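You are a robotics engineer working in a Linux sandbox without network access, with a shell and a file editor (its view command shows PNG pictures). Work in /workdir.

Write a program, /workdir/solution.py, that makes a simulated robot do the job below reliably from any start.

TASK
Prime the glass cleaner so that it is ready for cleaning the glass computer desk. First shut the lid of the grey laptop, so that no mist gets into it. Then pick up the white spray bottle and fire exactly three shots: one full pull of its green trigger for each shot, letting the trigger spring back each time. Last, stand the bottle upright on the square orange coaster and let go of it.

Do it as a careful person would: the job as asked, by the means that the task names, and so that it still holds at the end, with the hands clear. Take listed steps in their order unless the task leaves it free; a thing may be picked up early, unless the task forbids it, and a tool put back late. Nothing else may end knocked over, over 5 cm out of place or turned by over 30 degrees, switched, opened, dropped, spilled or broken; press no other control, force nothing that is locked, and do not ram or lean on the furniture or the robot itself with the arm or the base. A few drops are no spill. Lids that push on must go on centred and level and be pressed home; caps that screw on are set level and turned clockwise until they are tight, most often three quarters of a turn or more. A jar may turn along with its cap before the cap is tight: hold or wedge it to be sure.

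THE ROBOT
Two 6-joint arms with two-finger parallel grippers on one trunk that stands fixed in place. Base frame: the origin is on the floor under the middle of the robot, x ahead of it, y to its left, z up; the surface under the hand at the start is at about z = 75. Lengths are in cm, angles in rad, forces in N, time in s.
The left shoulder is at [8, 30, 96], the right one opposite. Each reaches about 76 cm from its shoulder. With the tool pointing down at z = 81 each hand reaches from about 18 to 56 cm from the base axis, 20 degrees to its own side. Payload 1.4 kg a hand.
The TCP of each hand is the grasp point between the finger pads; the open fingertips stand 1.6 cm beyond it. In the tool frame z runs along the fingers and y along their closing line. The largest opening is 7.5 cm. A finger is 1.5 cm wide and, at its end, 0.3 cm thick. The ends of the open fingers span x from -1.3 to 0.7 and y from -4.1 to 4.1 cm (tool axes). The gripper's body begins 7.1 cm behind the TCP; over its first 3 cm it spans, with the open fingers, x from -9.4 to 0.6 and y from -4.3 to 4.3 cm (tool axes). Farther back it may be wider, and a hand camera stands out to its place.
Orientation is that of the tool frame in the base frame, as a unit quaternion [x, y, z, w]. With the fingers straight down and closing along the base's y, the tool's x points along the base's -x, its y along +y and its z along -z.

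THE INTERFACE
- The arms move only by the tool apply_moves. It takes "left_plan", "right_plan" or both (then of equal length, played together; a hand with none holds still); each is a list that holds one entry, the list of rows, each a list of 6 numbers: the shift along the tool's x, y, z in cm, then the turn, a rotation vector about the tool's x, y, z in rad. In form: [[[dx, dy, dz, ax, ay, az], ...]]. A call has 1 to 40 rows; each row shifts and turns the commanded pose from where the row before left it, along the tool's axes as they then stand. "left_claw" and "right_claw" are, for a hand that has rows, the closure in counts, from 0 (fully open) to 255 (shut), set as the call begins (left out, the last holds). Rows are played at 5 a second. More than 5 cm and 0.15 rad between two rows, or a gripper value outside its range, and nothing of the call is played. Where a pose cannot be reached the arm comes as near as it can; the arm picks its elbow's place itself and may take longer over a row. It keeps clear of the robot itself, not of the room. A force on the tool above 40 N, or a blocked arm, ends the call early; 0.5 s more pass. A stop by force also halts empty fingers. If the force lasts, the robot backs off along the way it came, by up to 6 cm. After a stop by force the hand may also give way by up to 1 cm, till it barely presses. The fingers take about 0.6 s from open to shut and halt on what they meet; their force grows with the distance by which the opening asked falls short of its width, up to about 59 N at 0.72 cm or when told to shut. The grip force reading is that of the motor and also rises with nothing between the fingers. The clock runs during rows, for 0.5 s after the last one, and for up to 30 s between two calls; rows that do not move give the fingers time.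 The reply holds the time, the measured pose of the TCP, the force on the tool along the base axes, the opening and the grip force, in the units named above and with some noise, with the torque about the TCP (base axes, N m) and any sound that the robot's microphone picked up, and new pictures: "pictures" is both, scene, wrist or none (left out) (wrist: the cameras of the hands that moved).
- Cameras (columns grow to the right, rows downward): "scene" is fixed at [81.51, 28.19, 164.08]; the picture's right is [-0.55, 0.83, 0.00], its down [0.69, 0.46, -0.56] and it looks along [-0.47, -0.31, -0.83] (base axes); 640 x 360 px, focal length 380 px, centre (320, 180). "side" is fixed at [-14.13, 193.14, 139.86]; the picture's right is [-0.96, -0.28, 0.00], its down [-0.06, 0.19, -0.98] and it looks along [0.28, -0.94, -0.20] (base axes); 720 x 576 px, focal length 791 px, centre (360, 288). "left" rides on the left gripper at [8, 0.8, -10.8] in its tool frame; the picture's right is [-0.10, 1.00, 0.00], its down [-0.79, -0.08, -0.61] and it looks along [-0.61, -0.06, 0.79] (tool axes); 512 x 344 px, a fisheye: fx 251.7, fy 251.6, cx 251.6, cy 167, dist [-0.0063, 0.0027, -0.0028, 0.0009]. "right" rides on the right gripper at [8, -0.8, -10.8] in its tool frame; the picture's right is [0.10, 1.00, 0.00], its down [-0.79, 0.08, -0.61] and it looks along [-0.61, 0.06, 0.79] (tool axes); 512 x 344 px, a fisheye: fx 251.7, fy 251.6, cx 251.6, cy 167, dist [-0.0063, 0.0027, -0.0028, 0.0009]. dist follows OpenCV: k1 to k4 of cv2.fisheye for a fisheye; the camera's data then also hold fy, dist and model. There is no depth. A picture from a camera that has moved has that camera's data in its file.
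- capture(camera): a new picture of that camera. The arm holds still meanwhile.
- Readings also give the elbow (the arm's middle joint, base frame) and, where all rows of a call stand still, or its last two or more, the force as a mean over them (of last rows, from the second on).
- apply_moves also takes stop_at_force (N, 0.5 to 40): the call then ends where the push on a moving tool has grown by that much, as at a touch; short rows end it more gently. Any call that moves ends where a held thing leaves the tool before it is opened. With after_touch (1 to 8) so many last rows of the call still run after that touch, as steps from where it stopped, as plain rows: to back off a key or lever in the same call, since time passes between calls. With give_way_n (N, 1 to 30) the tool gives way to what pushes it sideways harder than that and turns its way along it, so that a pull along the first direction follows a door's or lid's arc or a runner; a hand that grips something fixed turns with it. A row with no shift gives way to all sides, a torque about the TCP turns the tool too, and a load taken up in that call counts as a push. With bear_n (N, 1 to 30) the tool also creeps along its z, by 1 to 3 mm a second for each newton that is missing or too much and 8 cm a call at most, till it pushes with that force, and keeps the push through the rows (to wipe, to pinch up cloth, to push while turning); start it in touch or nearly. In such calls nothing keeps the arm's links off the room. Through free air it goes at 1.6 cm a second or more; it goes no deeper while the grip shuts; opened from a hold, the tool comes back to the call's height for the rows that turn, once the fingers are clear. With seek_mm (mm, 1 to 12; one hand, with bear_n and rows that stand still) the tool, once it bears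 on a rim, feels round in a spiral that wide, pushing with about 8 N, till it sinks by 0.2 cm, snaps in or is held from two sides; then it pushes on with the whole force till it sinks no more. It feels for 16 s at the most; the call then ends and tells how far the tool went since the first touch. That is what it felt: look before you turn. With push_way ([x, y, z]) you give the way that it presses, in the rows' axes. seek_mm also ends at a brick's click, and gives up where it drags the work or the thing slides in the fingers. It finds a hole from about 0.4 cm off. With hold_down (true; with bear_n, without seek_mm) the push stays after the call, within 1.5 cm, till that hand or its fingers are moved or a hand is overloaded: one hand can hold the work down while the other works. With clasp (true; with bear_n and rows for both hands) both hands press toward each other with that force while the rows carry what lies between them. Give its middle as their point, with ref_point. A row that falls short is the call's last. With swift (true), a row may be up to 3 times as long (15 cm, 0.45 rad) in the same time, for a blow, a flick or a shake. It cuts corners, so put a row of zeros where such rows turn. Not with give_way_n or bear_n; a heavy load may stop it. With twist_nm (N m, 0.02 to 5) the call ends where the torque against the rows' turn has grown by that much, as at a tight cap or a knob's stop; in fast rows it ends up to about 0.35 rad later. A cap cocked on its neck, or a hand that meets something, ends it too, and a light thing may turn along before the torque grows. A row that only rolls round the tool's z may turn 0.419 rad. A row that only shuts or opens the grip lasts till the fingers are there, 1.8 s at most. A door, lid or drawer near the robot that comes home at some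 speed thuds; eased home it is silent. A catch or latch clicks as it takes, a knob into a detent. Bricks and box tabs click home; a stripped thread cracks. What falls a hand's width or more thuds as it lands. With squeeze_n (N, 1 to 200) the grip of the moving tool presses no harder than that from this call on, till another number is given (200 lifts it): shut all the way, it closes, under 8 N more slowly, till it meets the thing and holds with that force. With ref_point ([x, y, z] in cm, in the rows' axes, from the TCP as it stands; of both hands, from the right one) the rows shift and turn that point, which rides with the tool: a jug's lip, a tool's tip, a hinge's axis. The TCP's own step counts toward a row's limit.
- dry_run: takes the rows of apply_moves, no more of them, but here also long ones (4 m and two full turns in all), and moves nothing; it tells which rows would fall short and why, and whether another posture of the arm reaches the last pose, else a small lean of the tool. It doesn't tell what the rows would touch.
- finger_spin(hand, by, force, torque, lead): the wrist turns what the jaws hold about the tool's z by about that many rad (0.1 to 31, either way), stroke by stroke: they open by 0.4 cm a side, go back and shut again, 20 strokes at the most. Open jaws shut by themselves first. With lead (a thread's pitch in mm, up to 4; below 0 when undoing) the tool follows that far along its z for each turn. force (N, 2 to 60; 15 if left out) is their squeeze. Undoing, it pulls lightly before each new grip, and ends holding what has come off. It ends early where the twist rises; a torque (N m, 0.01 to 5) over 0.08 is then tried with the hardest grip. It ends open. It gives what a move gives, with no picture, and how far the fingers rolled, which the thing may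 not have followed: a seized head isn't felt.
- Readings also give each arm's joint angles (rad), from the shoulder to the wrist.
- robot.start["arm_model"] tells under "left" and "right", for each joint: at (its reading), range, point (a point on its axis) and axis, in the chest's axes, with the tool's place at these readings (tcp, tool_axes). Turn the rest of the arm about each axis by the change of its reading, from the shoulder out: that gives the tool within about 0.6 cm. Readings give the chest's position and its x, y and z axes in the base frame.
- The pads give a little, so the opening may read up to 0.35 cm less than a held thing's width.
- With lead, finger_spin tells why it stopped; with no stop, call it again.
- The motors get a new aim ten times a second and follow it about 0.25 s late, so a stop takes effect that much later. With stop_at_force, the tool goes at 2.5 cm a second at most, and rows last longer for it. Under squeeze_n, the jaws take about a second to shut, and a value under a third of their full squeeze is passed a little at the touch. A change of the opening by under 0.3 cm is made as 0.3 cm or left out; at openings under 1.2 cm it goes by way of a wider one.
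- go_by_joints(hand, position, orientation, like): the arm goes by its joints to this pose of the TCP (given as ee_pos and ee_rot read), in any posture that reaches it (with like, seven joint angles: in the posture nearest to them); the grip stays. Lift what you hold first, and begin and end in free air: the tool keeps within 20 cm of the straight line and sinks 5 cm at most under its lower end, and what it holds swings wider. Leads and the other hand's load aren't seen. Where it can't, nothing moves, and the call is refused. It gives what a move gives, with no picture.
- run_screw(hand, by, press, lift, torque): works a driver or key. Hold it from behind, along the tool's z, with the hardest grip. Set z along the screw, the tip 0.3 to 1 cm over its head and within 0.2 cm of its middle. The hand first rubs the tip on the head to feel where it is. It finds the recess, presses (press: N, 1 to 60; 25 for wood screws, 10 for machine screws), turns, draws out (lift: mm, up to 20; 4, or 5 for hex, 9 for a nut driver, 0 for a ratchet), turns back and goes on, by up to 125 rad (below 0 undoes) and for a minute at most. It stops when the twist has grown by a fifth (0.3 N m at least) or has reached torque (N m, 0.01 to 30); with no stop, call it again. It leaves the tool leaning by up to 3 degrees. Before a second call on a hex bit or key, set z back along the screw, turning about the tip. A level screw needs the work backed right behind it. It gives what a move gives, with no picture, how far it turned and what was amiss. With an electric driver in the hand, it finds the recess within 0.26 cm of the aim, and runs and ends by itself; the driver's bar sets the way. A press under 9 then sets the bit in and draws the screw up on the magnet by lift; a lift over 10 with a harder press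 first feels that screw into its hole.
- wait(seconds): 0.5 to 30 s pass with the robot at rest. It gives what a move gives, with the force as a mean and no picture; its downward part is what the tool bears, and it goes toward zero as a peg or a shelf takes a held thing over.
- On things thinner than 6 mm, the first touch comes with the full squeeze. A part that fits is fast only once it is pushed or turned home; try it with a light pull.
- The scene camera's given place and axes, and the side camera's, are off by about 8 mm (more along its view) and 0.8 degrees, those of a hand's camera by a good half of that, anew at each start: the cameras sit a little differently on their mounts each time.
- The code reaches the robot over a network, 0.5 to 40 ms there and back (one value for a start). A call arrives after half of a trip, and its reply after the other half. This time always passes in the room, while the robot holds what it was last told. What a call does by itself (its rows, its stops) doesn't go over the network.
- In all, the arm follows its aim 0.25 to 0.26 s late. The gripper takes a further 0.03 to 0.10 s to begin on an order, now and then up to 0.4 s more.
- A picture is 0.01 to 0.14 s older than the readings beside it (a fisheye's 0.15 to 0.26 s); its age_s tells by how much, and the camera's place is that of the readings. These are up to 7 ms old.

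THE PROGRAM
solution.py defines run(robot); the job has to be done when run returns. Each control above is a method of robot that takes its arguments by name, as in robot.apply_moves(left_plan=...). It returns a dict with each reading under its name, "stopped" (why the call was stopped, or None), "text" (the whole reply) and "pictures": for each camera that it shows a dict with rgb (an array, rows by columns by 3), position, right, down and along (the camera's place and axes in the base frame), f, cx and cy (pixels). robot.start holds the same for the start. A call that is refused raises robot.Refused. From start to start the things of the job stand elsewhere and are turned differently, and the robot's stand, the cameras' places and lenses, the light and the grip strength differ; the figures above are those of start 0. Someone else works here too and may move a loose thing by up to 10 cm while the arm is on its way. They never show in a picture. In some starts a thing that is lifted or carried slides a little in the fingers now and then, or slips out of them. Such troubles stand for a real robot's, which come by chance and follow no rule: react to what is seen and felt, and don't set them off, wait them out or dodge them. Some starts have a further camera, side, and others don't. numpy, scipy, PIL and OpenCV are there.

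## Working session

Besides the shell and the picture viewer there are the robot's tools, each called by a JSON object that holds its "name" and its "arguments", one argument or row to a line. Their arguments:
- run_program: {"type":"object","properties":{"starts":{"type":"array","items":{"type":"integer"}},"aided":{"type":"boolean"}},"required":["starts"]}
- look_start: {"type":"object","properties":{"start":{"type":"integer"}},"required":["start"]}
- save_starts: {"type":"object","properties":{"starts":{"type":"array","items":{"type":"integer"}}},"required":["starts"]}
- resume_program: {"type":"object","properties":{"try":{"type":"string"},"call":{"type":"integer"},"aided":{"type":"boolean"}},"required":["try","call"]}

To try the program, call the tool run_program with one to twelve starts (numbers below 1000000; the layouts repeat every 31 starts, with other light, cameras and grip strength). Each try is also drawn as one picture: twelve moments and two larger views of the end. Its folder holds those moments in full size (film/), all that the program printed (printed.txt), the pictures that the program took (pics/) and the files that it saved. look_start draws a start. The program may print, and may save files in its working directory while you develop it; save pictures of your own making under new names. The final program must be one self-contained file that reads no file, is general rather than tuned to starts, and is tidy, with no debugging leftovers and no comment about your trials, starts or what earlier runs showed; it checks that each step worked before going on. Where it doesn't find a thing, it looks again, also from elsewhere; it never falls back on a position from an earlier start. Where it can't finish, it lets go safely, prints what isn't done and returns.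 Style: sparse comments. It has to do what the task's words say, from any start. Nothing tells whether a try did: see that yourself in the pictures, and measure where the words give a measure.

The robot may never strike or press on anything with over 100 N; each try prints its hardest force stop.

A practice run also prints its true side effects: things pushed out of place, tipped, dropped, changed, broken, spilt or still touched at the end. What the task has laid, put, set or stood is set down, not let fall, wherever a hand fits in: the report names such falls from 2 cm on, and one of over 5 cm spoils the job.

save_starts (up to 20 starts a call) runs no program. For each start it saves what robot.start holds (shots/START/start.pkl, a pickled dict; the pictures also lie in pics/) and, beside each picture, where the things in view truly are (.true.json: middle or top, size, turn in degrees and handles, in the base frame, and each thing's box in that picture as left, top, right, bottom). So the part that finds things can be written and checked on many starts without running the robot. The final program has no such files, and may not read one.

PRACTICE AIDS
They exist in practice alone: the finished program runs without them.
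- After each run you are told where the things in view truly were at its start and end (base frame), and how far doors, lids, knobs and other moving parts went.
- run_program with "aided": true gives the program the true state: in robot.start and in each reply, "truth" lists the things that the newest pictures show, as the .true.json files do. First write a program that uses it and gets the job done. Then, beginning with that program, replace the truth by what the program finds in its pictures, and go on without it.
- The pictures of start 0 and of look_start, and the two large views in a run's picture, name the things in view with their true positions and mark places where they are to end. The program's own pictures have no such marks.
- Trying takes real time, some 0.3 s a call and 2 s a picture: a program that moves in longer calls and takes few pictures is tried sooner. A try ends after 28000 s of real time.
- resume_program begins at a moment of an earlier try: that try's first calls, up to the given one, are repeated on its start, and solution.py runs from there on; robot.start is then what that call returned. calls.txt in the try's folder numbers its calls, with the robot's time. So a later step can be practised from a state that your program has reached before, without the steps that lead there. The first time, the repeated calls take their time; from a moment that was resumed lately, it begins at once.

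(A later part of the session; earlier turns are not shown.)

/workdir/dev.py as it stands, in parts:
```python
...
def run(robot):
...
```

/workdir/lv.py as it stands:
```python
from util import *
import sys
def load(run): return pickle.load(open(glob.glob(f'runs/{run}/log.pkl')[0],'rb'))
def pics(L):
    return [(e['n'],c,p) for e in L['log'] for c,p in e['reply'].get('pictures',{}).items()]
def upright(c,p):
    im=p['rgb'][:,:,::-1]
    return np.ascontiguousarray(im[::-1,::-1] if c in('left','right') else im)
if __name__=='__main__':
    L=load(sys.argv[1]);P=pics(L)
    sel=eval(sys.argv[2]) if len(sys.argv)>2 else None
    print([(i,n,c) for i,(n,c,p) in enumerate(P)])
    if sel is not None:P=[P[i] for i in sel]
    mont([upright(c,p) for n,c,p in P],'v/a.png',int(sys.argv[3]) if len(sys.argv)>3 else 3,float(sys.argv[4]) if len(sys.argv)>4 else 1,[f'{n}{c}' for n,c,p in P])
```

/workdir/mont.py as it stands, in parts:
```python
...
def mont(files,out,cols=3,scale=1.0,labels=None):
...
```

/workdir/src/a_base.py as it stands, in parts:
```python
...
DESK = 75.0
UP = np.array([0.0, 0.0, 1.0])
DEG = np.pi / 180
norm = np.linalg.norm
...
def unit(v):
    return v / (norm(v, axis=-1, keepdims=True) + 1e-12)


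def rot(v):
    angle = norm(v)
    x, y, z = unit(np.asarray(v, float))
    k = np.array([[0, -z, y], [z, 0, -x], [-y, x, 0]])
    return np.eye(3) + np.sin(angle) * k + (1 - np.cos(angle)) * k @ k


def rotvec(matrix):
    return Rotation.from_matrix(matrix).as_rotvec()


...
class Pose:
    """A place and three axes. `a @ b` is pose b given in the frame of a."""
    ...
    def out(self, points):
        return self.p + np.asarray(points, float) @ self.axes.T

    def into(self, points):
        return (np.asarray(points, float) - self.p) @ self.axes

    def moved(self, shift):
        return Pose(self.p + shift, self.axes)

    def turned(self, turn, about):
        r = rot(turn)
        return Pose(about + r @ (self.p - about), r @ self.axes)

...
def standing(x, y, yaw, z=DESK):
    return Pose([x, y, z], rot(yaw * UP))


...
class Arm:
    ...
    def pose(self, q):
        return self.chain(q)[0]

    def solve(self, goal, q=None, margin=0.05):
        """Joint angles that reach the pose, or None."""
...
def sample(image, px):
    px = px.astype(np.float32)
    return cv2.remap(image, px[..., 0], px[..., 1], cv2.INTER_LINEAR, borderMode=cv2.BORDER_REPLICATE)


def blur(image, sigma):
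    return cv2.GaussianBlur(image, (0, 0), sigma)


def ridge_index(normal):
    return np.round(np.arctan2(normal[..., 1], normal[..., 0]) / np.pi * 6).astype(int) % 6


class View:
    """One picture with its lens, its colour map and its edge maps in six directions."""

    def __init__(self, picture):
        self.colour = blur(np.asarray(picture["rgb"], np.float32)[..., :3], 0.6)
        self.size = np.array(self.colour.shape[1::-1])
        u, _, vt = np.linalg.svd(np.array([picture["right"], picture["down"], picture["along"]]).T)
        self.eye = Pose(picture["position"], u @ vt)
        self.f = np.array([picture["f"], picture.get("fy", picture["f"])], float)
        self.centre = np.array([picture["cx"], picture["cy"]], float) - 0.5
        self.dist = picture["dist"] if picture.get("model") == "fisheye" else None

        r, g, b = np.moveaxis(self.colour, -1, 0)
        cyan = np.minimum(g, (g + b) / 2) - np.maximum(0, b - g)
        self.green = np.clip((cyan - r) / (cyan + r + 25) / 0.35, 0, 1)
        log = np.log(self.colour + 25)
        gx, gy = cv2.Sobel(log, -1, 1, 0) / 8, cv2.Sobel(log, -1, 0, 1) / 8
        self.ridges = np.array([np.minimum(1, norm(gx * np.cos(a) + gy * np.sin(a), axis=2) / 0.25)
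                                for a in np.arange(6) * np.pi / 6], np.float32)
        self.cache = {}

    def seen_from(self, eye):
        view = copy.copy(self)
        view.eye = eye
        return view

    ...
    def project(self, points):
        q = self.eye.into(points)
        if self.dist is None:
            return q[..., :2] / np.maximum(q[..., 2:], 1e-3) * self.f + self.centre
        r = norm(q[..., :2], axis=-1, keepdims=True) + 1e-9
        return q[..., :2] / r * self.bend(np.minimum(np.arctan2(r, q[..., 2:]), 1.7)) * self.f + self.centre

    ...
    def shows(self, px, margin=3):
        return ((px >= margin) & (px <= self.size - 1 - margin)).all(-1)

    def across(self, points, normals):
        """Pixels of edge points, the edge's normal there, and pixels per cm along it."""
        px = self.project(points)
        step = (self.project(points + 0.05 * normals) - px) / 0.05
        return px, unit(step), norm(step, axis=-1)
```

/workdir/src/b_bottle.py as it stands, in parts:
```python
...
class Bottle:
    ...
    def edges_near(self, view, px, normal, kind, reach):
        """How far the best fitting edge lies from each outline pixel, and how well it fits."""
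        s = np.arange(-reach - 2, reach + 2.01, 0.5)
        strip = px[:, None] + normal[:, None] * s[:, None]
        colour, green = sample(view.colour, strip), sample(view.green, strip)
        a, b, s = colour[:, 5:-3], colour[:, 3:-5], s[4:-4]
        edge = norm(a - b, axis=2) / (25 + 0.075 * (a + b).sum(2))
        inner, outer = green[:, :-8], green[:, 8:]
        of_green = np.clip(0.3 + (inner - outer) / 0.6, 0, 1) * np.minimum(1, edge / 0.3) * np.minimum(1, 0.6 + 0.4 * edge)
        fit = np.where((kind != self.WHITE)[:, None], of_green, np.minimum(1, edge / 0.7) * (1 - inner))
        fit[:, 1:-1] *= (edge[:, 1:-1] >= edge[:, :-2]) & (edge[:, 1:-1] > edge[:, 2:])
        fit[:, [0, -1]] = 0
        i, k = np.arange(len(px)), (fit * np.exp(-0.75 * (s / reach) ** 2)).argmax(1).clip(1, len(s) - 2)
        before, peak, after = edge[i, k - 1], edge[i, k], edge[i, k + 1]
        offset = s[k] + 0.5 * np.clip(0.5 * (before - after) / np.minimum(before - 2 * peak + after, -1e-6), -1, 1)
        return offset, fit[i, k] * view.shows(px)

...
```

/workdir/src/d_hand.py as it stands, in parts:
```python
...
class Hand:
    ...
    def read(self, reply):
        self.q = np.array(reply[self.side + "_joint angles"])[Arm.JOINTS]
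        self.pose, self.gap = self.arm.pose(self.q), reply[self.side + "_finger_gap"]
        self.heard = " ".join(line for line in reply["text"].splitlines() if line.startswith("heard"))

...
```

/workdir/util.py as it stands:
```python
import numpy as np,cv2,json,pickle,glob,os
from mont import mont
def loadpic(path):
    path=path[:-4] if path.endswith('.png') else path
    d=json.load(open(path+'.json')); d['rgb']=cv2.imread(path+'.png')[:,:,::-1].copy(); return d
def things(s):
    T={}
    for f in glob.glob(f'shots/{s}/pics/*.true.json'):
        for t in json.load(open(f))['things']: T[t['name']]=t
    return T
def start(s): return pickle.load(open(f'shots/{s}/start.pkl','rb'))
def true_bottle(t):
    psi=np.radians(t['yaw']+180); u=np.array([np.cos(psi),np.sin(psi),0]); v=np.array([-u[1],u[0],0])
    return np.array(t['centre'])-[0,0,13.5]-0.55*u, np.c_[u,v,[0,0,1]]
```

View /workdir/v/a.png

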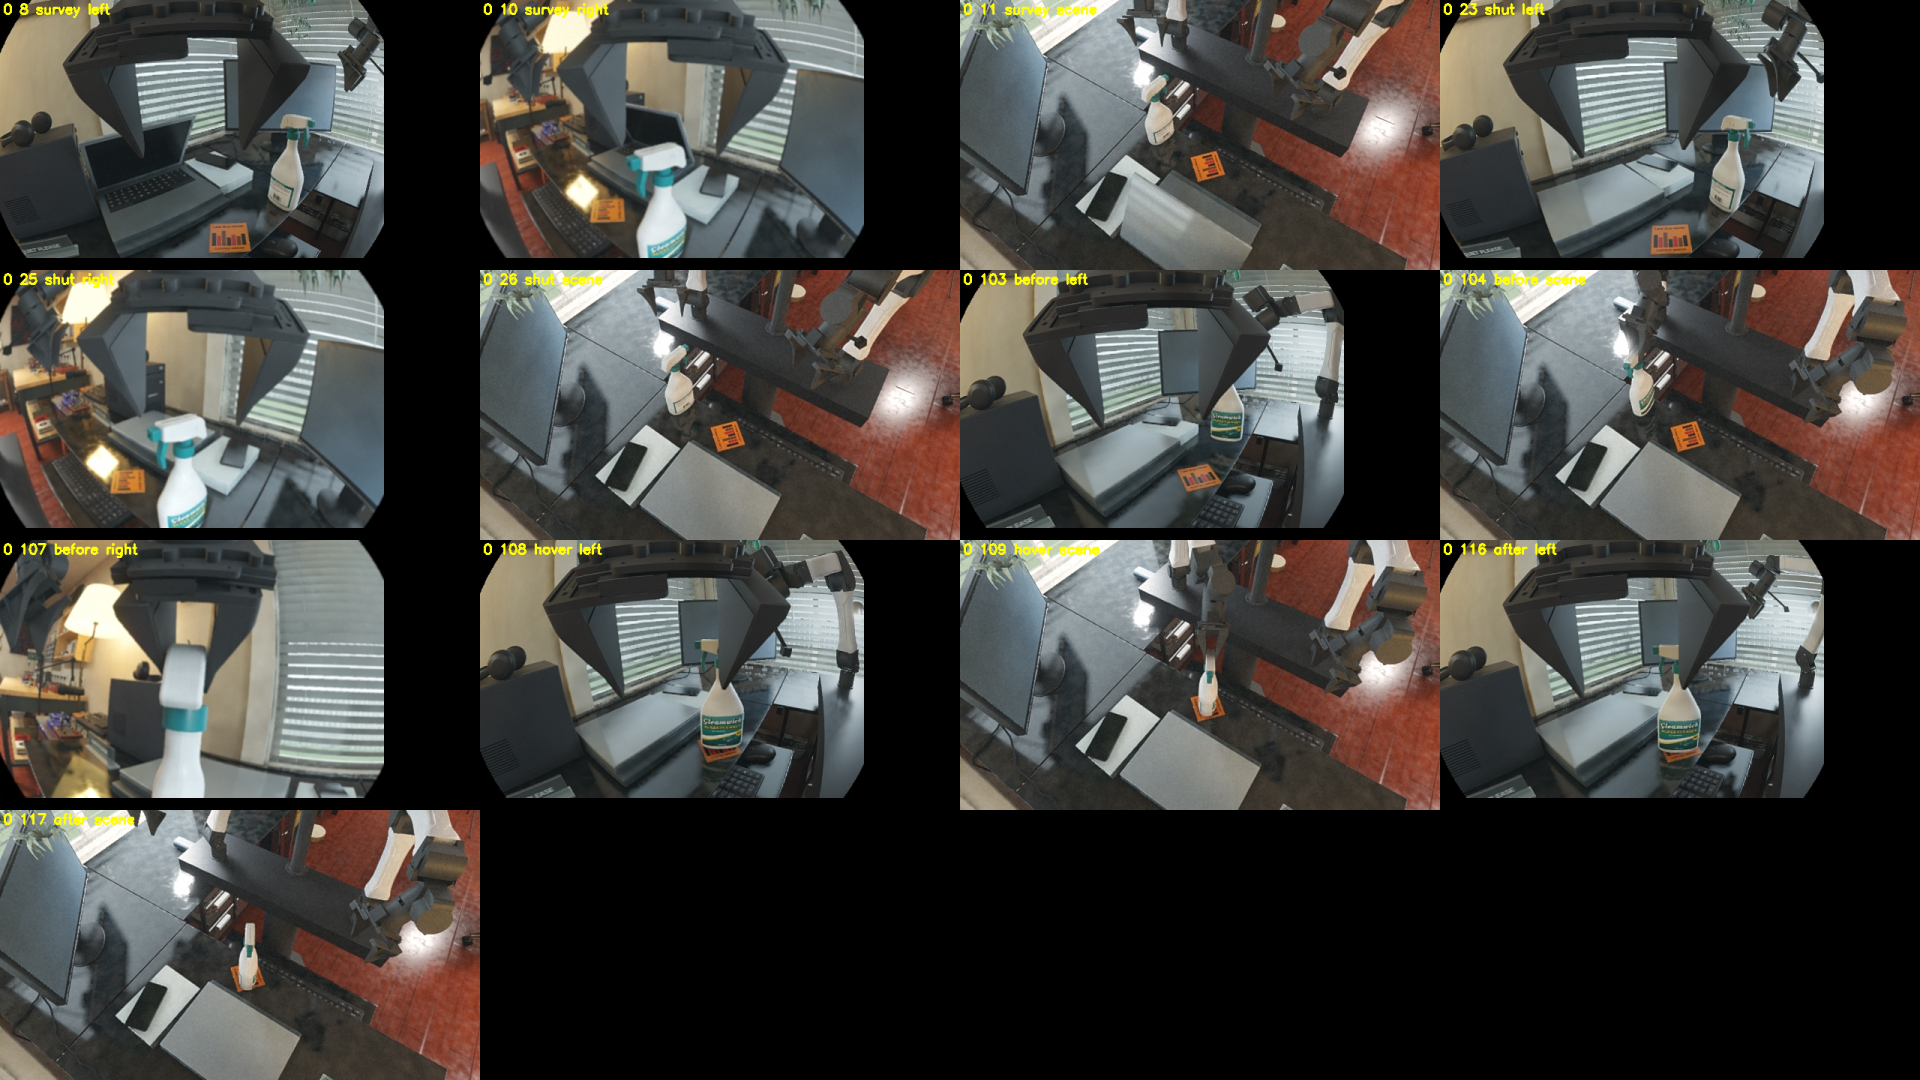

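```bash
cd /workdir; cat > t12.py <<'E'
from lv import *
exec(open('src/a_base.py').read())
np.set_printoptions(suppress=True,linewidth=170,precision=2)
L=load('009_start0');A={h:Arm(L['start'],h) for h in('left','right')}
prev={}
for e in L['log']:
    if e['call']!='apply_moves':continue
    for h in A:
        s=e['state'][h];q=np.array(e['reply'][h+'_joint angles'])[Arm.JOINTS]
        if h in prev and np.abs(prev[h][0]-s['aim']).max()>1e-6 and 58<e['n']<100:
            print(e['n'],h[0],'load %.1f'%s['load'],'want',((s['meant']-prev[h][1])/DEG).round(1),'way',s['way'].astype(int),'over',((q-s['meant'])*s['way']/DEG),(A[h].pose(q).p-A[h].pose(s['meant']).p))
        prev[h]=(s['aim'],q)
E
python t12.py
```

```text
60 r load 0.0 want [ -3.9  21.2  -8.4  17.2  -7.8 -35. ] way [-1  1 -1  1 -1 -1] over [ 0.04  0.04  0.19  0.72 -0.03 -0.02] [-0.17 -0.01  0.04]
62 r load 0.0 want [ 10.3  -2.3   6.1 -19.9   3.7  19.1] way [ 1 -1  1 -1  1  1] over [-0.24 -0.08  0.09  0.16 -0.36 -0.22] [ 0.07 -0.07 -0.01]
64 r load 0.0 want [  8.5   0.5   1.8 -12.2   5.1  12.2] way [ 1  1  1 -1  1  1] over [ 0.14 -0.28  0.33 -0.26  0.01 -0.14] [-0.26  0.03 -0.06]
65 r load 0.0 want [-0.1  0.3 -0.3 -0.3 -0.   0.1] way [-1  1 -1 -1  1  1] over [-0.03  0.24  0.59  0.2   0.3   0.15] [0.33 0.03 0.17]
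66 r load 0.0 want [-0.  -0.2  0.6  0.2 -0.3 -0.1] way [-1 -1  1  1 -1 -1] over [-0.03 -0.13  0.21  0.2  -0.01  0.03] [-0.15 -0.02 -0.23]
67 r load 0.0 want [-0.  -0.1 -0.2 -0.2 -0.   0. ] way [-1 -1 -1 -1 -1 -1] over [-0.03 -0.01 -0.04  0.54 -0.01  0.03] [0.15 0.05 0.05]
71 r load 1.0 want [ 0.  -0.2 -1.   1.1  0.   0. ] way [-1 -1 -1  1 -1 -1] over [ 0.    0.12 -0.27  0.77 -0.29  0.06] [-0.31 -0.14 -0.24]
72 r load 1.0 want [ 0.  -0.3 -5.5  4.9 -0.3  0.1] way [-1 -1 -1  1 -1 -1] over [ 0.11 -0.07 -0.58  0.55 -0.4   0.06] [-0.27 -0.23 -0.53]
73 r load 1.0 want [ 0.1 -0.1 -0.6 -0.6 -0.4  0.1] way [ 1 -1 -1 -1 -1 -1] over [-0.   -0.07  0.51 -0.44 -0.52  0.06] [ 0.12 -0.1   0.11]
74 r load 1.0 want [ 22.2 -16.9  18.9 -25.5  72.1  65.2] way [ 1  1 -1  1  1  1] over [ 0.05 -0.44 -0.37  1.18 -1.64  0.3 ] [-0.62  0.19 -0.41]
75 r load 1.0 want [-0.1  0.4 -0.4 -1.2  1.6 -0.3] way [ 1  1 -1 -1  1 -1] over [-0.06 -0.04  0.38 -0.55 -0.03 -0.18] [-0.03 -0.04  0.14]
77 l load 0.0 want [  49.7   37.2   29.1 -118.8  -45.6   18.8] way [ 1  1 -1 -1 -1  1] over [-0.27 -0.19  0.07 -0.51  0.21 -0.52] [0.08 0.17 0.04]
79 l load 0.0 want [  7.7  14.2  -6.5 -14.5   6.5   7.5] way [ 1  1 -1 -1  1  1] over [-0.04  0.33  0.04  0.67 -0.21  0.16] [ 0.   -0.01 -0.05]
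81 l load 0.0 want [ 4.7  2.  -5.5  4.2  6.2  0.5] way [ 1  1 -1  1  1  1] over [-0.06 -0.15 -0.29 -0.43 -0.01  0.33] [-0.06  0.09  0.09]
83 l load 0.0 want [ 4.1  3.4 -7.9  5.8  4.2 -1.1] way [ 1  1 -1  1  1 -1] over [-0.04  0.09  0.17 -0.14 -0.1  -0.21] [ 0.04 -0.02  0.08]
85 l load 0.0 want [ 0.2 -2.5  1.7  4.5  1.8 -3.2] way [ 1 -1  1  1  1 -1] over [ 0.12 -0.88 -0.49  0.11 -0.15  0.04] [ 0.04 -0.2  -0.51]
87 l load 0.0 want [-0.  -1.3  0.8  0.   0.8 -0.1] way [ 1 -1  1  1  1 -1] over [ 0.08  0.44 -0.02  1.17  0.2   0.54] [-0.03  0.02  0.01]
92 l load 0.0 want [-0.3  1.5 -1.6 -2.1 -2.4  0.2] way [-1  1 -1 -1 -1  1] over [ 0.04 -0.68 -0.49  0.64 -0.31  0.28] [-0.04  0.13  0.51]
94 l load 0.0 want [-0.3  0.6 -0.3  1.  -0.3 -0.4] way [-1  1 -1  1 -1 -1] over [-0.25  0.23 -0.12 -0.22 -0.14 -0.18] [-0.17 -0.15 -0.21]
```

```bash
cd /workdir; cat > t13.py <<'E'
from lv import *
exec(open('src/a_base.py').read())
# rectify coaster in scene views, laptop lid/deck in hand views
ims=[]
def rect(V,pose,xs,ys):
    X,Y=np.meshgrid(xs,ys);P=pose.out(np.stack([X,Y,0*X],-1));return sample(V.colour,V.project(P))[:,:,::-1].astype(np.uint8)
for s in range(31):
    T=things(s);c=T['band coaster'];V=View(start(s)['pictures']['scene'])
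    ims.append(rect(V,standing(*c['centre'][:2],c['yaw']*DEG,75.4),np.linspace(-9,9,120),np.linspace(9,-9,120)))
for run in('006_start2','006_start16','006_start17','006_start27'):
    L=pickle.load(open(f'runs/{run}/log.pkl','rb'));c=things(int(run[9:]))['band coaster']
    for h in('left','right'):
        e=[e for e in L['log'] if e['h']==h and e['pic'] is not None][1]
        ims.append(rect(View(e['pic']),standing(*c['centre'][:2],c['yaw']*DEG,75.4),np.linspace(-9,9,120),np.linspace(9,-9,120)))
mont(ims,'v/a.png',13,1)
ims=[]
for run in('009_start0','009_start9','009_start13'):
    L=load(run);l=things(int(run[9:]))['laptop']
    for e in L['log']:
        if e['tag']=='survey' and 'left' in e['reply'].get('pictures',{}):
            V=View(e['reply']['pictures']['left']);lap=standing(*l['centre'][:2],0,79.8)
            g=lambda im:(255*(im/255.)**0.6).astype(np.uint8)
            ims.append(g(rect(V,lap@Pose([0,0,0],rot(-np.pi/2*UP)),np.linspace(-20,20,400),np.linspace(16,-16,320))))
            ims.append(g(rect(V,lap@Pose([11.3,0,.4],rot([0,60*DEG,0])@rot(np.pi/2*UP)),np.linspace(20,-20,400),np.linspace(28,-4,320))))
mont(ims[::2]+ims[1::2],'v/b.png',3,1)
E
python t13.py
```

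```text
(no output)
```

View /workdir/v/a.png

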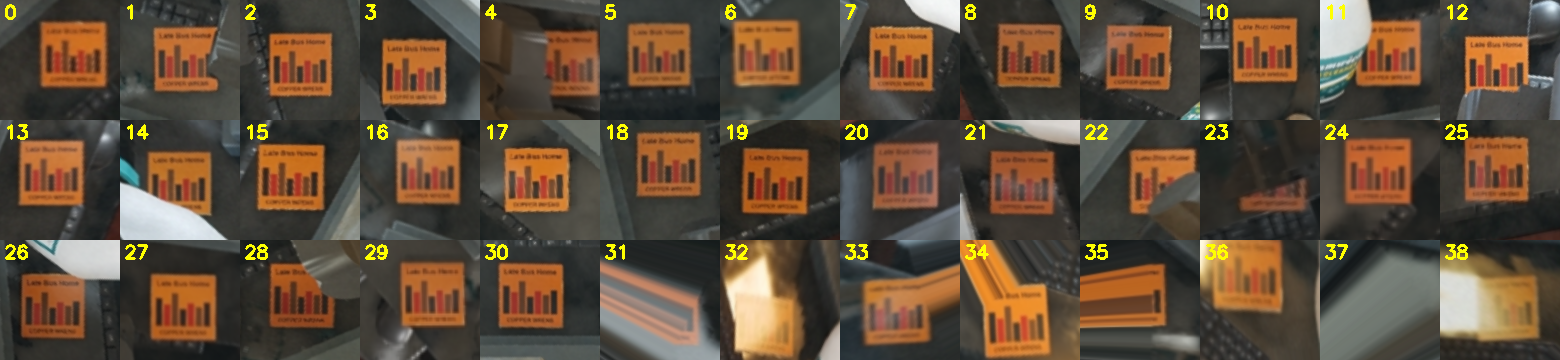

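View /workdir/v/b.png

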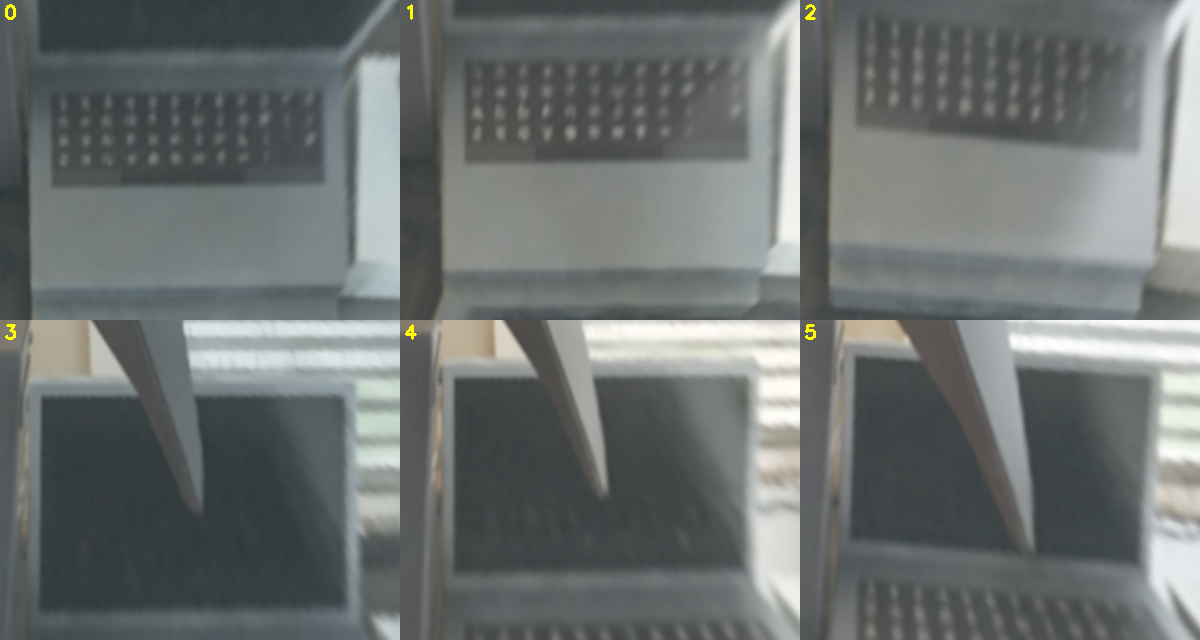

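```bash
cd /workdir; python - <<'E'
s=open('src/a_base.py').read()
a=s.index('        r, g, b = np.moveaxis');b=s.index('        log = np.log(')
s=s[:a]+'''        r, g, b = np.moveaxis(self.colour, -1, 0)
        cyan = np.minimum(g, (g + b) / 2) - np.maximum(0, b - g)
        hue = (g - b) / np.maximum(r - b, 1)
        self.tints = {"green": np.clip((cyan - r) / (cyan + r + 25) / 0.35, 0, 1),
                      "orange": np.clip((r - b) / (r + b + 25) / 0.35, 0, 1) * np.clip(2.2 - abs(hue - 0.47) / 0.18, 0, 1),
                      "dark": -1.5 * np.log(self.colour.mean(2) + 10)}
'''+s[b:]
s=s.replace('its colour map and','its colour maps and')
open('src/a_base.py','w').write(s)
E
cat > src/b_shapes.py <<'E'
# ---------------------------------------------------------------- finding things

def ring(a, b, z, power=2.0, n=20):
    t = np.arange(n) * 2 * np.pi / n
    c, s = np.cos(t), np.sin(t)
    return np.c_[a * np.sign(c) * abs(c) ** (2 / power), b * np.sign(s) * abs(s) ** (2 / power), np.full(n, z)]


def slab(half_width, *profile):
    return np.array([[x, y, z] for x, z in profile for y in (-half_width, half_width)])


def rim(x0, x1, half_width, step):
    """Points round a rectangle, and their outward normals."""
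    corners = np.array([[x0, -half_width, 0], [x1, -half_width, 0], [x1, half_width, 0], [x0, half_width, 0]])
    pairs = [(a + f * (b - a), np.cross(unit(b - a), UP)) for a, b in zip(corners, np.roll(corners, -1, 0))
             for f in np.linspace(0.06, 0.94, int(norm(b - a) / step) + 2)]
    return np.array(pairs).transpose(1, 0, 2)


class Shape:
    """Fits a thing's outline to a picture. Edges of kind PLAIN are any edges; the others bound its tint.

    A subclass gives outline(view, pose, step): visible points, outward normals, kinds and weights.
    """

    PLAIN, TINTED, EXTRA = 1, 2, 3
    PIVOT = np.zeros(3)
    JUDGED, INSET, STEP = (TINTED,), 0.35, 0.6

    def scale(self, view, pose):
        return view.f[0] / norm(pose.out(self.PIVOT) - view.eye.p)

    def slide(self, view, pose, span):
        """Shift the thing across the line of sight to where it matches best."""
        points, normals, kind, weight = self.outline(view, pose, self.STEP)
        px, normal, _ = view.across(points, normals)
        scale = self.scale(view, pose)
        k = max(1, int(scale / 5))
        if (self.TINT, k) not in view.cache:
            small = [cv2.resize(m, None, fx=1 / k, fy=1 / k, interpolation=cv2.INTER_AREA)
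                     for m in (view.tints[self.TINT], *view.ridges)]
            small[1:] = [cv2.dilate(m, np.ones((3, 3))) for m in small[1:]]
            view.cache[self.TINT, k] = [np.pad(blur(m, 0.9), 300, constant_values=m.min()) for m in small]
        tint, *ridges = view.cache[self.TINT, k]
        n, inset = int(span * scale / k) + 1, max(1.5 * k, self.INSET * scale)

        def patch(image, at):
            corner = np.round((at + 0.5) / k - 0.5).astype(int) + 300 - n
            i, j = np.clip(corner, 0, np.array(image.shape[::-1]) - 2 * n - 1)
            return image[j:j + 2 * n + 1, i:i + 2 * n + 1]

        score = np.zeros((2 * n + 1, 2 * n + 1), np.float32)
        for part in self.JUDGED:
            mine = (kind == part) & view.shows(px, -n * k)
            for at, out, w in zip(px[mine], normal[mine], weight[mine] / max(weight[kind == part].sum(), 25)):
                if part == self.PLAIN:
                    score += w * (0.5 * patch(ridges[ridge_index(out)], at) - patch(tint, at - 2 * inset * out))
                else:
                    score += w * np.clip(patch(tint, at - inset * out) - patch(tint, at + inset * out), -0.3, 0.8)
        j, i = np.unravel_index(score.argmax(), score.shape)
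        pivot = pose.out(self.PIVOT)
        ray = view.rays(view.project(pivot) + k * np.array([i - n, j - n]))
        return score[j, i], pose.moved(view.eye.p + ray * view.f[0] / scale - pivot)

    def edges_near(self, view, px, normal, kind, reach):
        """How far the best fitting edge lies from each outline pixel, and how well it fits."""
        s = np.arange(-reach - 2, reach + 2.01, 0.5)
        strip = px[:, None] + normal[:, None] * s[:, None]
        colour, tint = sample(view.colour, strip), sample(view.tints[self.TINT], strip)
        a, b, s = colour[:, 5:-3], colour[:, 3:-5], s[4:-4]
        edge = norm(a - b, axis=2) / (25 + 0.075 * (a + b).sum(2))
        inner, outer = tint[:, :-8], tint[:, 8:]
        tinted = np.clip(0.15 + (inner - outer) / 0.5, 0, 1) * np.minimum(1, edge / 0.25) * np.minimum(1, 0.6 + 0.4 * edge)
        fit = np.where((kind == self.PLAIN)[:, None], np.minimum(1, edge / 0.7) * (1 - inner), tinted)
        fit[:, 1:-1] *= (edge[:, 1:-1] >= edge[:, :-2]) & (edge[:, 1:-1] > edge[:, 2:])
        fit[:, [0, -1]] = 0
        i, k = np.arange(len(px)), (fit * np.exp(-0.75 * (s / reach) ** 2)).argmax(1).clip(1, len(s) - 2)
        before, peak, after = edge[i, k - 1], edge[i, k], edge[i, k + 1]
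        offset = s[k] + 0.5 * np.clip(0.5 * (before - after) / np.minimum(before - 2 * peak + after, -1e-6), -1, 1)
        return offset, fit[i, k] * view.shows(px)

    def refine(self, view, guess):
        """Fit all six degrees of freedom; gives a quality from 0 to 1 and the pose."""
        lean = 4 * DEG if view.dist is not None else 2 * DEG
        pose, prior = guess, np.diag(1 / np.array([3, 3, 3, lean, lean, 12 * DEG]) ** 2)
        widest = min(12, 3 * self.INSET * self.scale(view, pose))
        for reach in np.maximum(2, np.round(widest * np.array([1, 0.75, 0.5, 0.33, 0.25, 0, 0]))):
            points, normals, kind, weight = self.outline(view, pose, max(0.4 * self.STEP, 2 / self.scale(view, pose)))
            if len(points) < 10:
                return 0.0, guess
            px, normal, scale = view.across(points, normals)
            offset, fit = self.edges_near(view, px, normal, kind, reach)
            pivot = pose.out(self.PIVOT)
            jac = np.c_[normals, np.cross(points - pivot, normals)] * scale[:, None]
            drift = np.r_[pivot - guess.out(self.PIVOT), rotvec(pose.axes @ guess.axes.T)]
            trust, x = fit * weight * np.where(kind == self.TINTED, 0.5, 0.2), np.zeros(6)
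            for _ in range(6):
                w = trust / (1 + ((offset - jac @ x) / (0.25 * reach + 0.2)) ** 2) ** 2
                x = np.linalg.solve(jac.T @ (jac * w[:, None]) + prior, jac.T @ (w * offset) - prior @ drift)
            pose = pose.turned(x[3:], pivot).moved(x[:3])
        hits = weight * fit / (1 + ((offset - jac @ x) / 1.2) ** 2)
        due = weight * np.where(view.shows(px), 1, 0.3)
        shares = [hits[kind == part].sum() / max(25, due[kind == part].sum()) for part in self.JUDGED]
        return np.prod(shares) ** (1 / len(shares)), pose

    def best(self, view, seeds, span, tries=4):
        """The best fit that starts from one of the seeds: (quality, pose)."""
        slid = sorted((self.slide(view, seed, span) for seed in seeds), key=lambda hit: -hit[0])
        return max([(0.0, None)] + [self.refine(view, pose) for _, pose in slid[:tries]], key=lambda hit: hit[0])

    def search(self, view, yaws, z=DESK):
        """The best fit anywhere on the desk where the picture has the thing's tint."""
        places = np.array(list(itertools.product(range(26, 65, 6), range(-42, 37, 6), [z])))
        px = view.project(places + self.PIVOT)
        clear = cv2.distanceTransform((blur(view.tints[self.TINT], 1.0) < 0.35).astype(np.uint8), cv2.DIST_L2, 3)
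        near = sample(clear, px[None])[0] < 4.5 * view.f[0] / norm(places + self.PIVOT - view.eye.p, axis=1)
        seeds = [standing(x, y, yaw * DEG, z) for x, y, _ in places[near & view.shows(px)] for yaw in yaws]
        return self.best(view, seeds, 4.5, tries=12)


class Bottle(Shape):
    """The bottle's frame has x along the nozzle and z up from its foot."""

    TINT, JUDGED = "green", (Shape.PLAIN, Shape.TINTED)
    PIVOT = COLLAR = np.array([0.0, 0.0, 22.0])

    def __init__(self):
        body = [ring(4.82, 2.49, 0, 2.86), ring(5.25, 2.9, 0.8, 2.86), ring(5.25, 2.9, 10.3, 2.86),
                ring(4.77, 2.48, 11.6, 2.86), ring(3.72, 2.14, 13.7, 2.44), ring(2.24, 2.03, 16.5),
                ring(1.41, 1.41, 18.2), ring(1.39, 1.39, 20.84)]
        white = [np.vstack(body[:5])] + [np.vstack(body[i:i + 2]) for i in (4, 5, 6)] + [
            slab(1.15, (-1.51, 23.65), (1.37, 23.89), (4.39, 24.84), (4.39, 26.96), (-2.18, 26.64), (-3.08, 26.1)),
            slab(1.15, (-3.99, 23.04), (-3.36, 22.49), (-1.51, 23.65), (-2.58, 26.1), (-3.08, 26.1))]
        green = [np.vstack([ring(1.65, 1.65, z) for z in (20.84, 22.61)]),
                 np.vstack([ring(1.03, 1.03, z, n=12) for z in (22.61, 24.2)]),
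                 slab(0.71, (4.3, 25.16), (5.85, 25.16), (5.85, 26.69), (4.3, 26.69)),
                 slab(0.61, (3.16, 24.8), (3.95, 22.09), (4.7, 22.09), (3.91, 24.8)),
                 slab(0.61, (3.95, 22.09), (4.7, 22.09), (4.38, 20.11), (3.82, 20.11))]
        self.kinds = [self.PLAIN] * len(white) + [self.TINTED] * len(green)
        self.faces, edges = [], []
        for corners in white + green:
            hull = ConvexHull(corners)
            self.faces.append(np.unique(hull.equations.round(6), axis=0))
            normals = hull.equations[:, :3]
            for i, j in np.ndindex(hull.neighbors.shape):
                k, triangle = hull.neighbors[i, j], corners[hull.simplices[i]]
                if k > i and normals[i] @ normals[k] < 0.99999:
                    edges.append([triangle[j - 1], triangle[j - 2], normals[i], normals[k]])
        self.edges = np.array(edges)
        x = np.linspace(-4.89, 4.89, 13)
        y = 2.9 * (1 - abs(x / 5.25) ** 2.86) ** (1 / 2.86)
        label = np.vstack([np.c_[x, y, 0 * x + 1.27], np.c_[x, y, 0 * x + 9.94][::-1]])
        self.seams = np.vstack([np.stack([loop, np.roll(loop, 1, 0)], 1) for loop in (body[-1], label)])

    def cast(self, eye, targets):
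        """What the ray to each target meets (the label counts as EXTRA), and how far away."""
        rays = unit(targets - eye)
        depth, kind = np.full(len(rays), 1e6), np.zeros(len(rays), int)
        for faces, part in zip(self.faces, self.kinds):
            slope = rays @ faces[:, :3].T
            t = -(faces[:, :3] @ eye + faces[:, 3]) / np.where(abs(slope) < 1e-9, 1e-9, slope)
            enter, leave = np.where(slope < 0, t, -np.inf).max(1), np.where(slope >= 0, t, np.inf).min(1)
            hit = (enter > 0) & (enter < leave) & (enter < depth)
            depth[hit], kind[hit] = enter[hit], part
        x, y, z = (eye + rays * depth[:, None]).T
        kind[(kind > 0) & (y > 0) & (abs(x) < 4.89) & (z > 1.27) & (z < 9.94)] = self.EXTRA
        return kind, depth

    def outline(self, view, pose, step):
        eye = pose.into(view.eye.p)
        facing = ((self.edges[:, :1] - eye) * self.edges[:, 2:]).sum(2)
        lines = np.vstack([self.edges[facing.prod(1) < 0, :2], self.seams])
        along = lines[:, 1] - lines[:, 0]
        spacing = step * np.where(lines[:, :, 2].min(1) < 18, 2, 1)
        count = np.maximum(1, np.round(norm(along, axis=1) / spacing)).astype(int)
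        i = np.repeat(np.arange(len(lines)), count)
        points = lines[i, 0] + along[i] * np.concatenate([(np.arange(n) + 0.5) / n for n in count])[:, None]
        normals = np.cross(unit(points - eye), along[i])
        weight = np.minimum(1, norm(normals, axis=1) / count[i] / step)
        normals = unit(normals)
        (a, depth_a), (b, depth_b) = (self.cast(eye, points + side * normals) for side in (0.06, -0.06))
        keep = (a != b) & (np.minimum(depth_a, depth_b) > norm(points - eye, axis=1) - 1.2)
        normals[a > b] *= -1
        return pose.out(points[keep]), normals[keep] @ pose.axes.T, np.maximum(a, b)[keep], weight[keep]

    def track(self, view, guess, span, turns=(0,), ranges=(1,)):
        collar = guess.out(self.COLLAR)
        return self.best(view, [guess.turned(turn * DEG * UP, collar).moved((collar - view.eye.p) * (far - 1))
                                for turn in turns for far in ranges], span)

    def find(self, view):
        quality, pose = self.search(view, range(0, 360, 30))
        if pose is None:
            return quality, pose
        return max((quality, pose), self.track(view, pose, 1.5, (0, 45, -45, 90, -90, 135, -135, 180)), key=lambda hit: hit[0])


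class Coaster(Shape):
    """The coaster's top face; the bottle at `cover`, if any, hides a part of it."""

    TINT, THICKNESS = "orange", 0.4

    def __init__(self, bottle, cover=None):
        self.bottle, self.cover = bottle, cover

    def outline(self, view, pose, step):
        points, normals = rim(-4.75, 4.75, 4.75, step)
        points, normals = pose.out(points), normals @ pose.axes.T
        keep = np.ones(len(points), bool)
        if self.cover is not None:
            eye, targets = self.cover.into(view.eye.p), self.cover.into(points - 0.4 * normals)
            keep = self.bottle.cast(eye, targets)[1] > norm(targets - eye, axis=1)
        return points[keep], normals[keep], np.full(keep.sum(), self.TINTED), np.ones(keep.sum())

    def find(self, view):
        return self.search(view, range(0, 90, 18), DESK + self.THICKNESS)


class Laptop(Shape):
    """The dark screen and keyboard of the open laptop; its frame is on the deck, x toward the hinge."""

    TINT, JUDGED, INSET, STEP = "dark", (Shape.TINTED, Shape.EXTRA), 0.7, 2.0
    DECK, HINGE = DESK + 4.8, np.array([11.3, 0.0, 0.4])

    def __init__(self, angle):
        self.angle = angle
        lid = Pose(self.HINGE, rot([0, angle * DEG, 0]))
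        (screen, outward), keys = rim(-21.8, -1.3, 15.2, 1.5), rim(-1.2, 8.1, 13.75, 1.5)
        self.points, self.normals = np.vstack([lid.out(screen), keys[0]]), np.vstack([outward @ lid.axes.T, keys[1]])
        self.kinds = np.repeat([self.TINTED, self.EXTRA], [len(screen), len(keys[0])])

    def outline(self, view, pose, step):
        return pose.out(self.points), self.normals @ pose.axes.T, self.kinds, np.ones(len(self.kinds))

    def find(self, view):
        seeds = [standing(x, y, 0, self.DECK) for x in range(50, 81, 5) for y in range(-12, 31, 6)]
        return self.best(view, seeds, 5, tries=10)


E
rm src/b_bottle.py
cat > ev.py <<'E'
from lv import *
import time
exec(open('src/a_base.py').read());exec(open('src/b_shapes.py').read())
np.set_printoptions(suppress=True,linewidth=170,precision=2)
B=Bottle()
def tb(t): 
    return standing(*t['centre'][:2],(t['yaw']+180)*DEG,t['centre'][2]-13.5)@Pose([-.3,0,0],np.eye(3))
def views(runs,tags=None,cams=None):
    "yield run,n,tag,cam,View,truth dict"
    for f in sorted(sum([glob.glob(f'runs/{r}/log.pkl') for r in runs],[])):
        L=pickle.load(open(f,'rb'));run=f.split('/')[1];s=int(run.split('start')[1])
        A={h:Arm(L['start'],h) for h in('left','right')};last=L['start'];T=things(s%31)
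        for i,e in enumerate(L['log']):
            r=e['reply']
            if 'clock' in r:last=r
            T={**T,**{t['name']:t for t in r.get('truth',[])}}
            for c,p in r.get('pictures',{}).items():
                if (tags and e['tag'] not in tags) or (cams and c not in cams):continue
                V=View(p)
                if c in A:
                    P=A[c].pose(np.array(last[c+'_joint angles'])[Arm.JOINTS]);sh,tu=L['log'][-1]['state'][c]['mount'].reshape(2,3)@P.axes.T
                    V=V.seen_from(V.eye.turned(tu,V.eye.p).moved(sh));V.tool=P
                V.fresh={t['name'] for t in r.get('truth',[])}
                yield run,e['n'],e['tag'],c,V,T
def draw(V,S,pose,zoom=None,size=300):
    im=np.ascontiguousarray(V.colour[:,:,::-1].astype(np.uint8));k=1;off=np.zeros(2)
    if zoom and pose is not None:
        c=V.project(pose.out(S.PIVOT*0.7));k=size/2/(zoom*S.scale(V,pose));off=size/2-k*c
        im=cv2.warpAffine(im,np.array([[k,0,off[0]],[0,k,off[1]]]),(size,size),flags=cv2.INTER_CUBIC)
    if pose is not None:
        P,_,K,_=S.outline(V,pose,0.4)
        for x,i in zip(V.project(P)*k+off,K): cv2.circle(im,tuple(np.round(x).astype(int).tolist()),1,[(255,0,0),(0,0,255),(0,255,255)][i-1],-1)
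    return np.ascontiguousarray(im[::-1,::-1]) if V.dist is not None else im
def old_views():
    for s in(2,16,17,27):
        L=pickle.load(open(f'runs/006_start{s}/log.pkl','rb'))
        for h in('left','right'):
            yield f'006_start{s}',0,'survey',h,View([e for e in L['log'] if e['h']==h and e['pic'] is not None][1]['pic']),things(s)
def level(V,pose): return pose.turned(np.cross(pose.axes[:,2],UP),V.eye.p)
E
cat > t14.py <<'E'
from ev import *
ims=[];lab=[]
for run,n,tag,c,V,T in [*views(['009*'],['survey','shut'],['left','right']),*old_views()]:
    t=time.time();R=[(*Laptop(a).find(V),a) for a in(30,45,60,75)];q,p,a=max(R,key=lambda r:r[0])
    tr=standing(*T['laptop']['centre'][:2],0,79.8)
    print(run,tag,c,np.array([r[0] for r in R]),'err',p.p-tr.p,'lev',level(V,p).p-tr.p,rotvec(p.axes)/DEG,'%.1fs'%(time.time()-t))
    if tag=='survey':ims.append(draw(V,Laptop(a),p));lab.append(run[9:]+c)
mont(ims[:12],'v/a.png',4,0.9,lab)
E
python t14.py
```

```text
009_start0 survey left [0.28 0.47 0.58 0.44] err [-0.59  0.33 -0.96] lev [-0.62  0.11 -0.91] [ 0.37 -0.06  0.44] 1.3s
009_start0 survey right [0.15 0.24 0.22 0.25] err [ 12.15 -26.23   0.71] lev [ 12.35 -24.72   1.98] [-2.76  0.23 -5.96] 1.3s
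009_start0 shut left [0.3  0.35 0.43 0.41] err [ 10.05 -16.29   0.65] lev [ 10.11 -16.52   0.98] [ 0.41  0.13 -3.74] 1.2s
009_start0 shut right [0.18 0.24 0.24 0.23] err [  8.65 -28.09   2.85] lev [  8.6  -27.35   3.17] [-1.41 -0.15 -4.3 ] 1.1s
009_start13 survey left [0.32 0.26 0.47 0.47] err [0.99 0.42 0.88] lev [ 1.01 -1.06  1.59] [ 2.7   0.08 -1.96] 1.1s
009_start13 survey right [0.16 0.26 0.31 0.27] err [-3.1  -2.19 -4.26] lev [-2.76 -2.09 -3.74] [-0.16  0.52 -0.68] 1.0s
009_start13 shut left [0.14 0.22 0.22 0.26] err [-15.44  -8.08  -2.03] lev [-15.43  -9.5   -1.07] [ 2.37  0.06 -2.72] 1.1s
009_start13 shut right [0.18 0.32 0.24 0.29] err [ 12.06 -33.29  -1.88] lev [ 12.1  -33.31  -1.8 ] [ 0.03  0.07 -1.65] 1.2s
009_start9 survey left [0.27 0.37 0.43 0.45] err [ 2.87 -0.05 -1.03] lev [ 2.76  0.06 -1.21] [-0.2  -0.18  1.18] 1.3s
009_start9 survey right [0.16 0.19 0.25 0.2 ] err [ 0.35  2.69 -0.76] lev [0.38 3.32 0.16] [-1.09  0.04 -1.51] 1.3s
009_start9 shut left [0.18 0.16 0.22 0.3 ] err [13.86  9.19  1.71] lev [14.   10.42  1.77] [-2.27  0.19 -4.17] 1.4s
009_start9 shut right [0.13 0.14 0.19 0.18] err [ 9.69 -2.82  2.85] lev [ 9.76 -3.02  2.7 ] [0.39 0.11 8.07] 1.3s
006_start2 survey left [0.29 0.33 0.44 0.39] err [-2.38 -0.65  2.4 ] lev [-2.29  0.69  1.68] [-2.68  0.15 -1.04] 1.3s
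006_start2 survey right [0.24 0.25 0.31 0.2 ] err [-0.8  -0.52 -3.99] lev [-0.85 -0.83 -4.38] [ 0.49 -0.1   4.7 ] 1.4s
006_start16 survey left [0.26 0.3  0.42 0.4 ] err [-1.09  2.15  2.15] lev [-0.99  1.91  2.39] [0.48 0.19 2.56] 1.4s
006_start16 survey right [0.15 0.24 0.33 0.35] err [ 9.44  9.66 -2.47] lev [ 9.52 10.84 -0.4 ] [-2.1   0.14  0.51] 1.4s
006_start17 survey left [0.25 0.31 0.5  0.43] err [ 0.11  1.   -0.82] lev [ 0.39  1.14 -0.5 ] [-0.26  0.5  -0.59] 1.3s
006_start17 survey right [0.25 0.24 0.31 0.33] err [ 14.36 -30.55   1.6 ] lev [ 14.52 -31.9    1.35] [2.65 0.2  4.51] 1.2s
006_start27 survey left [0.14 0.27 0.32 0.42] err [ 2.99  0.88 -2.9 ] lev [ 2.88 -0.56 -2.47] [ 2.48 -0.11 -4.04] 1.2s
006_start27 survey right [0.2  0.27 0.33 0.36] err [ 11.24 -31.04   1.34] lev [ 11.34 -29.8    2.07] [-2.46  0.06 -7.02] 1.1s
```

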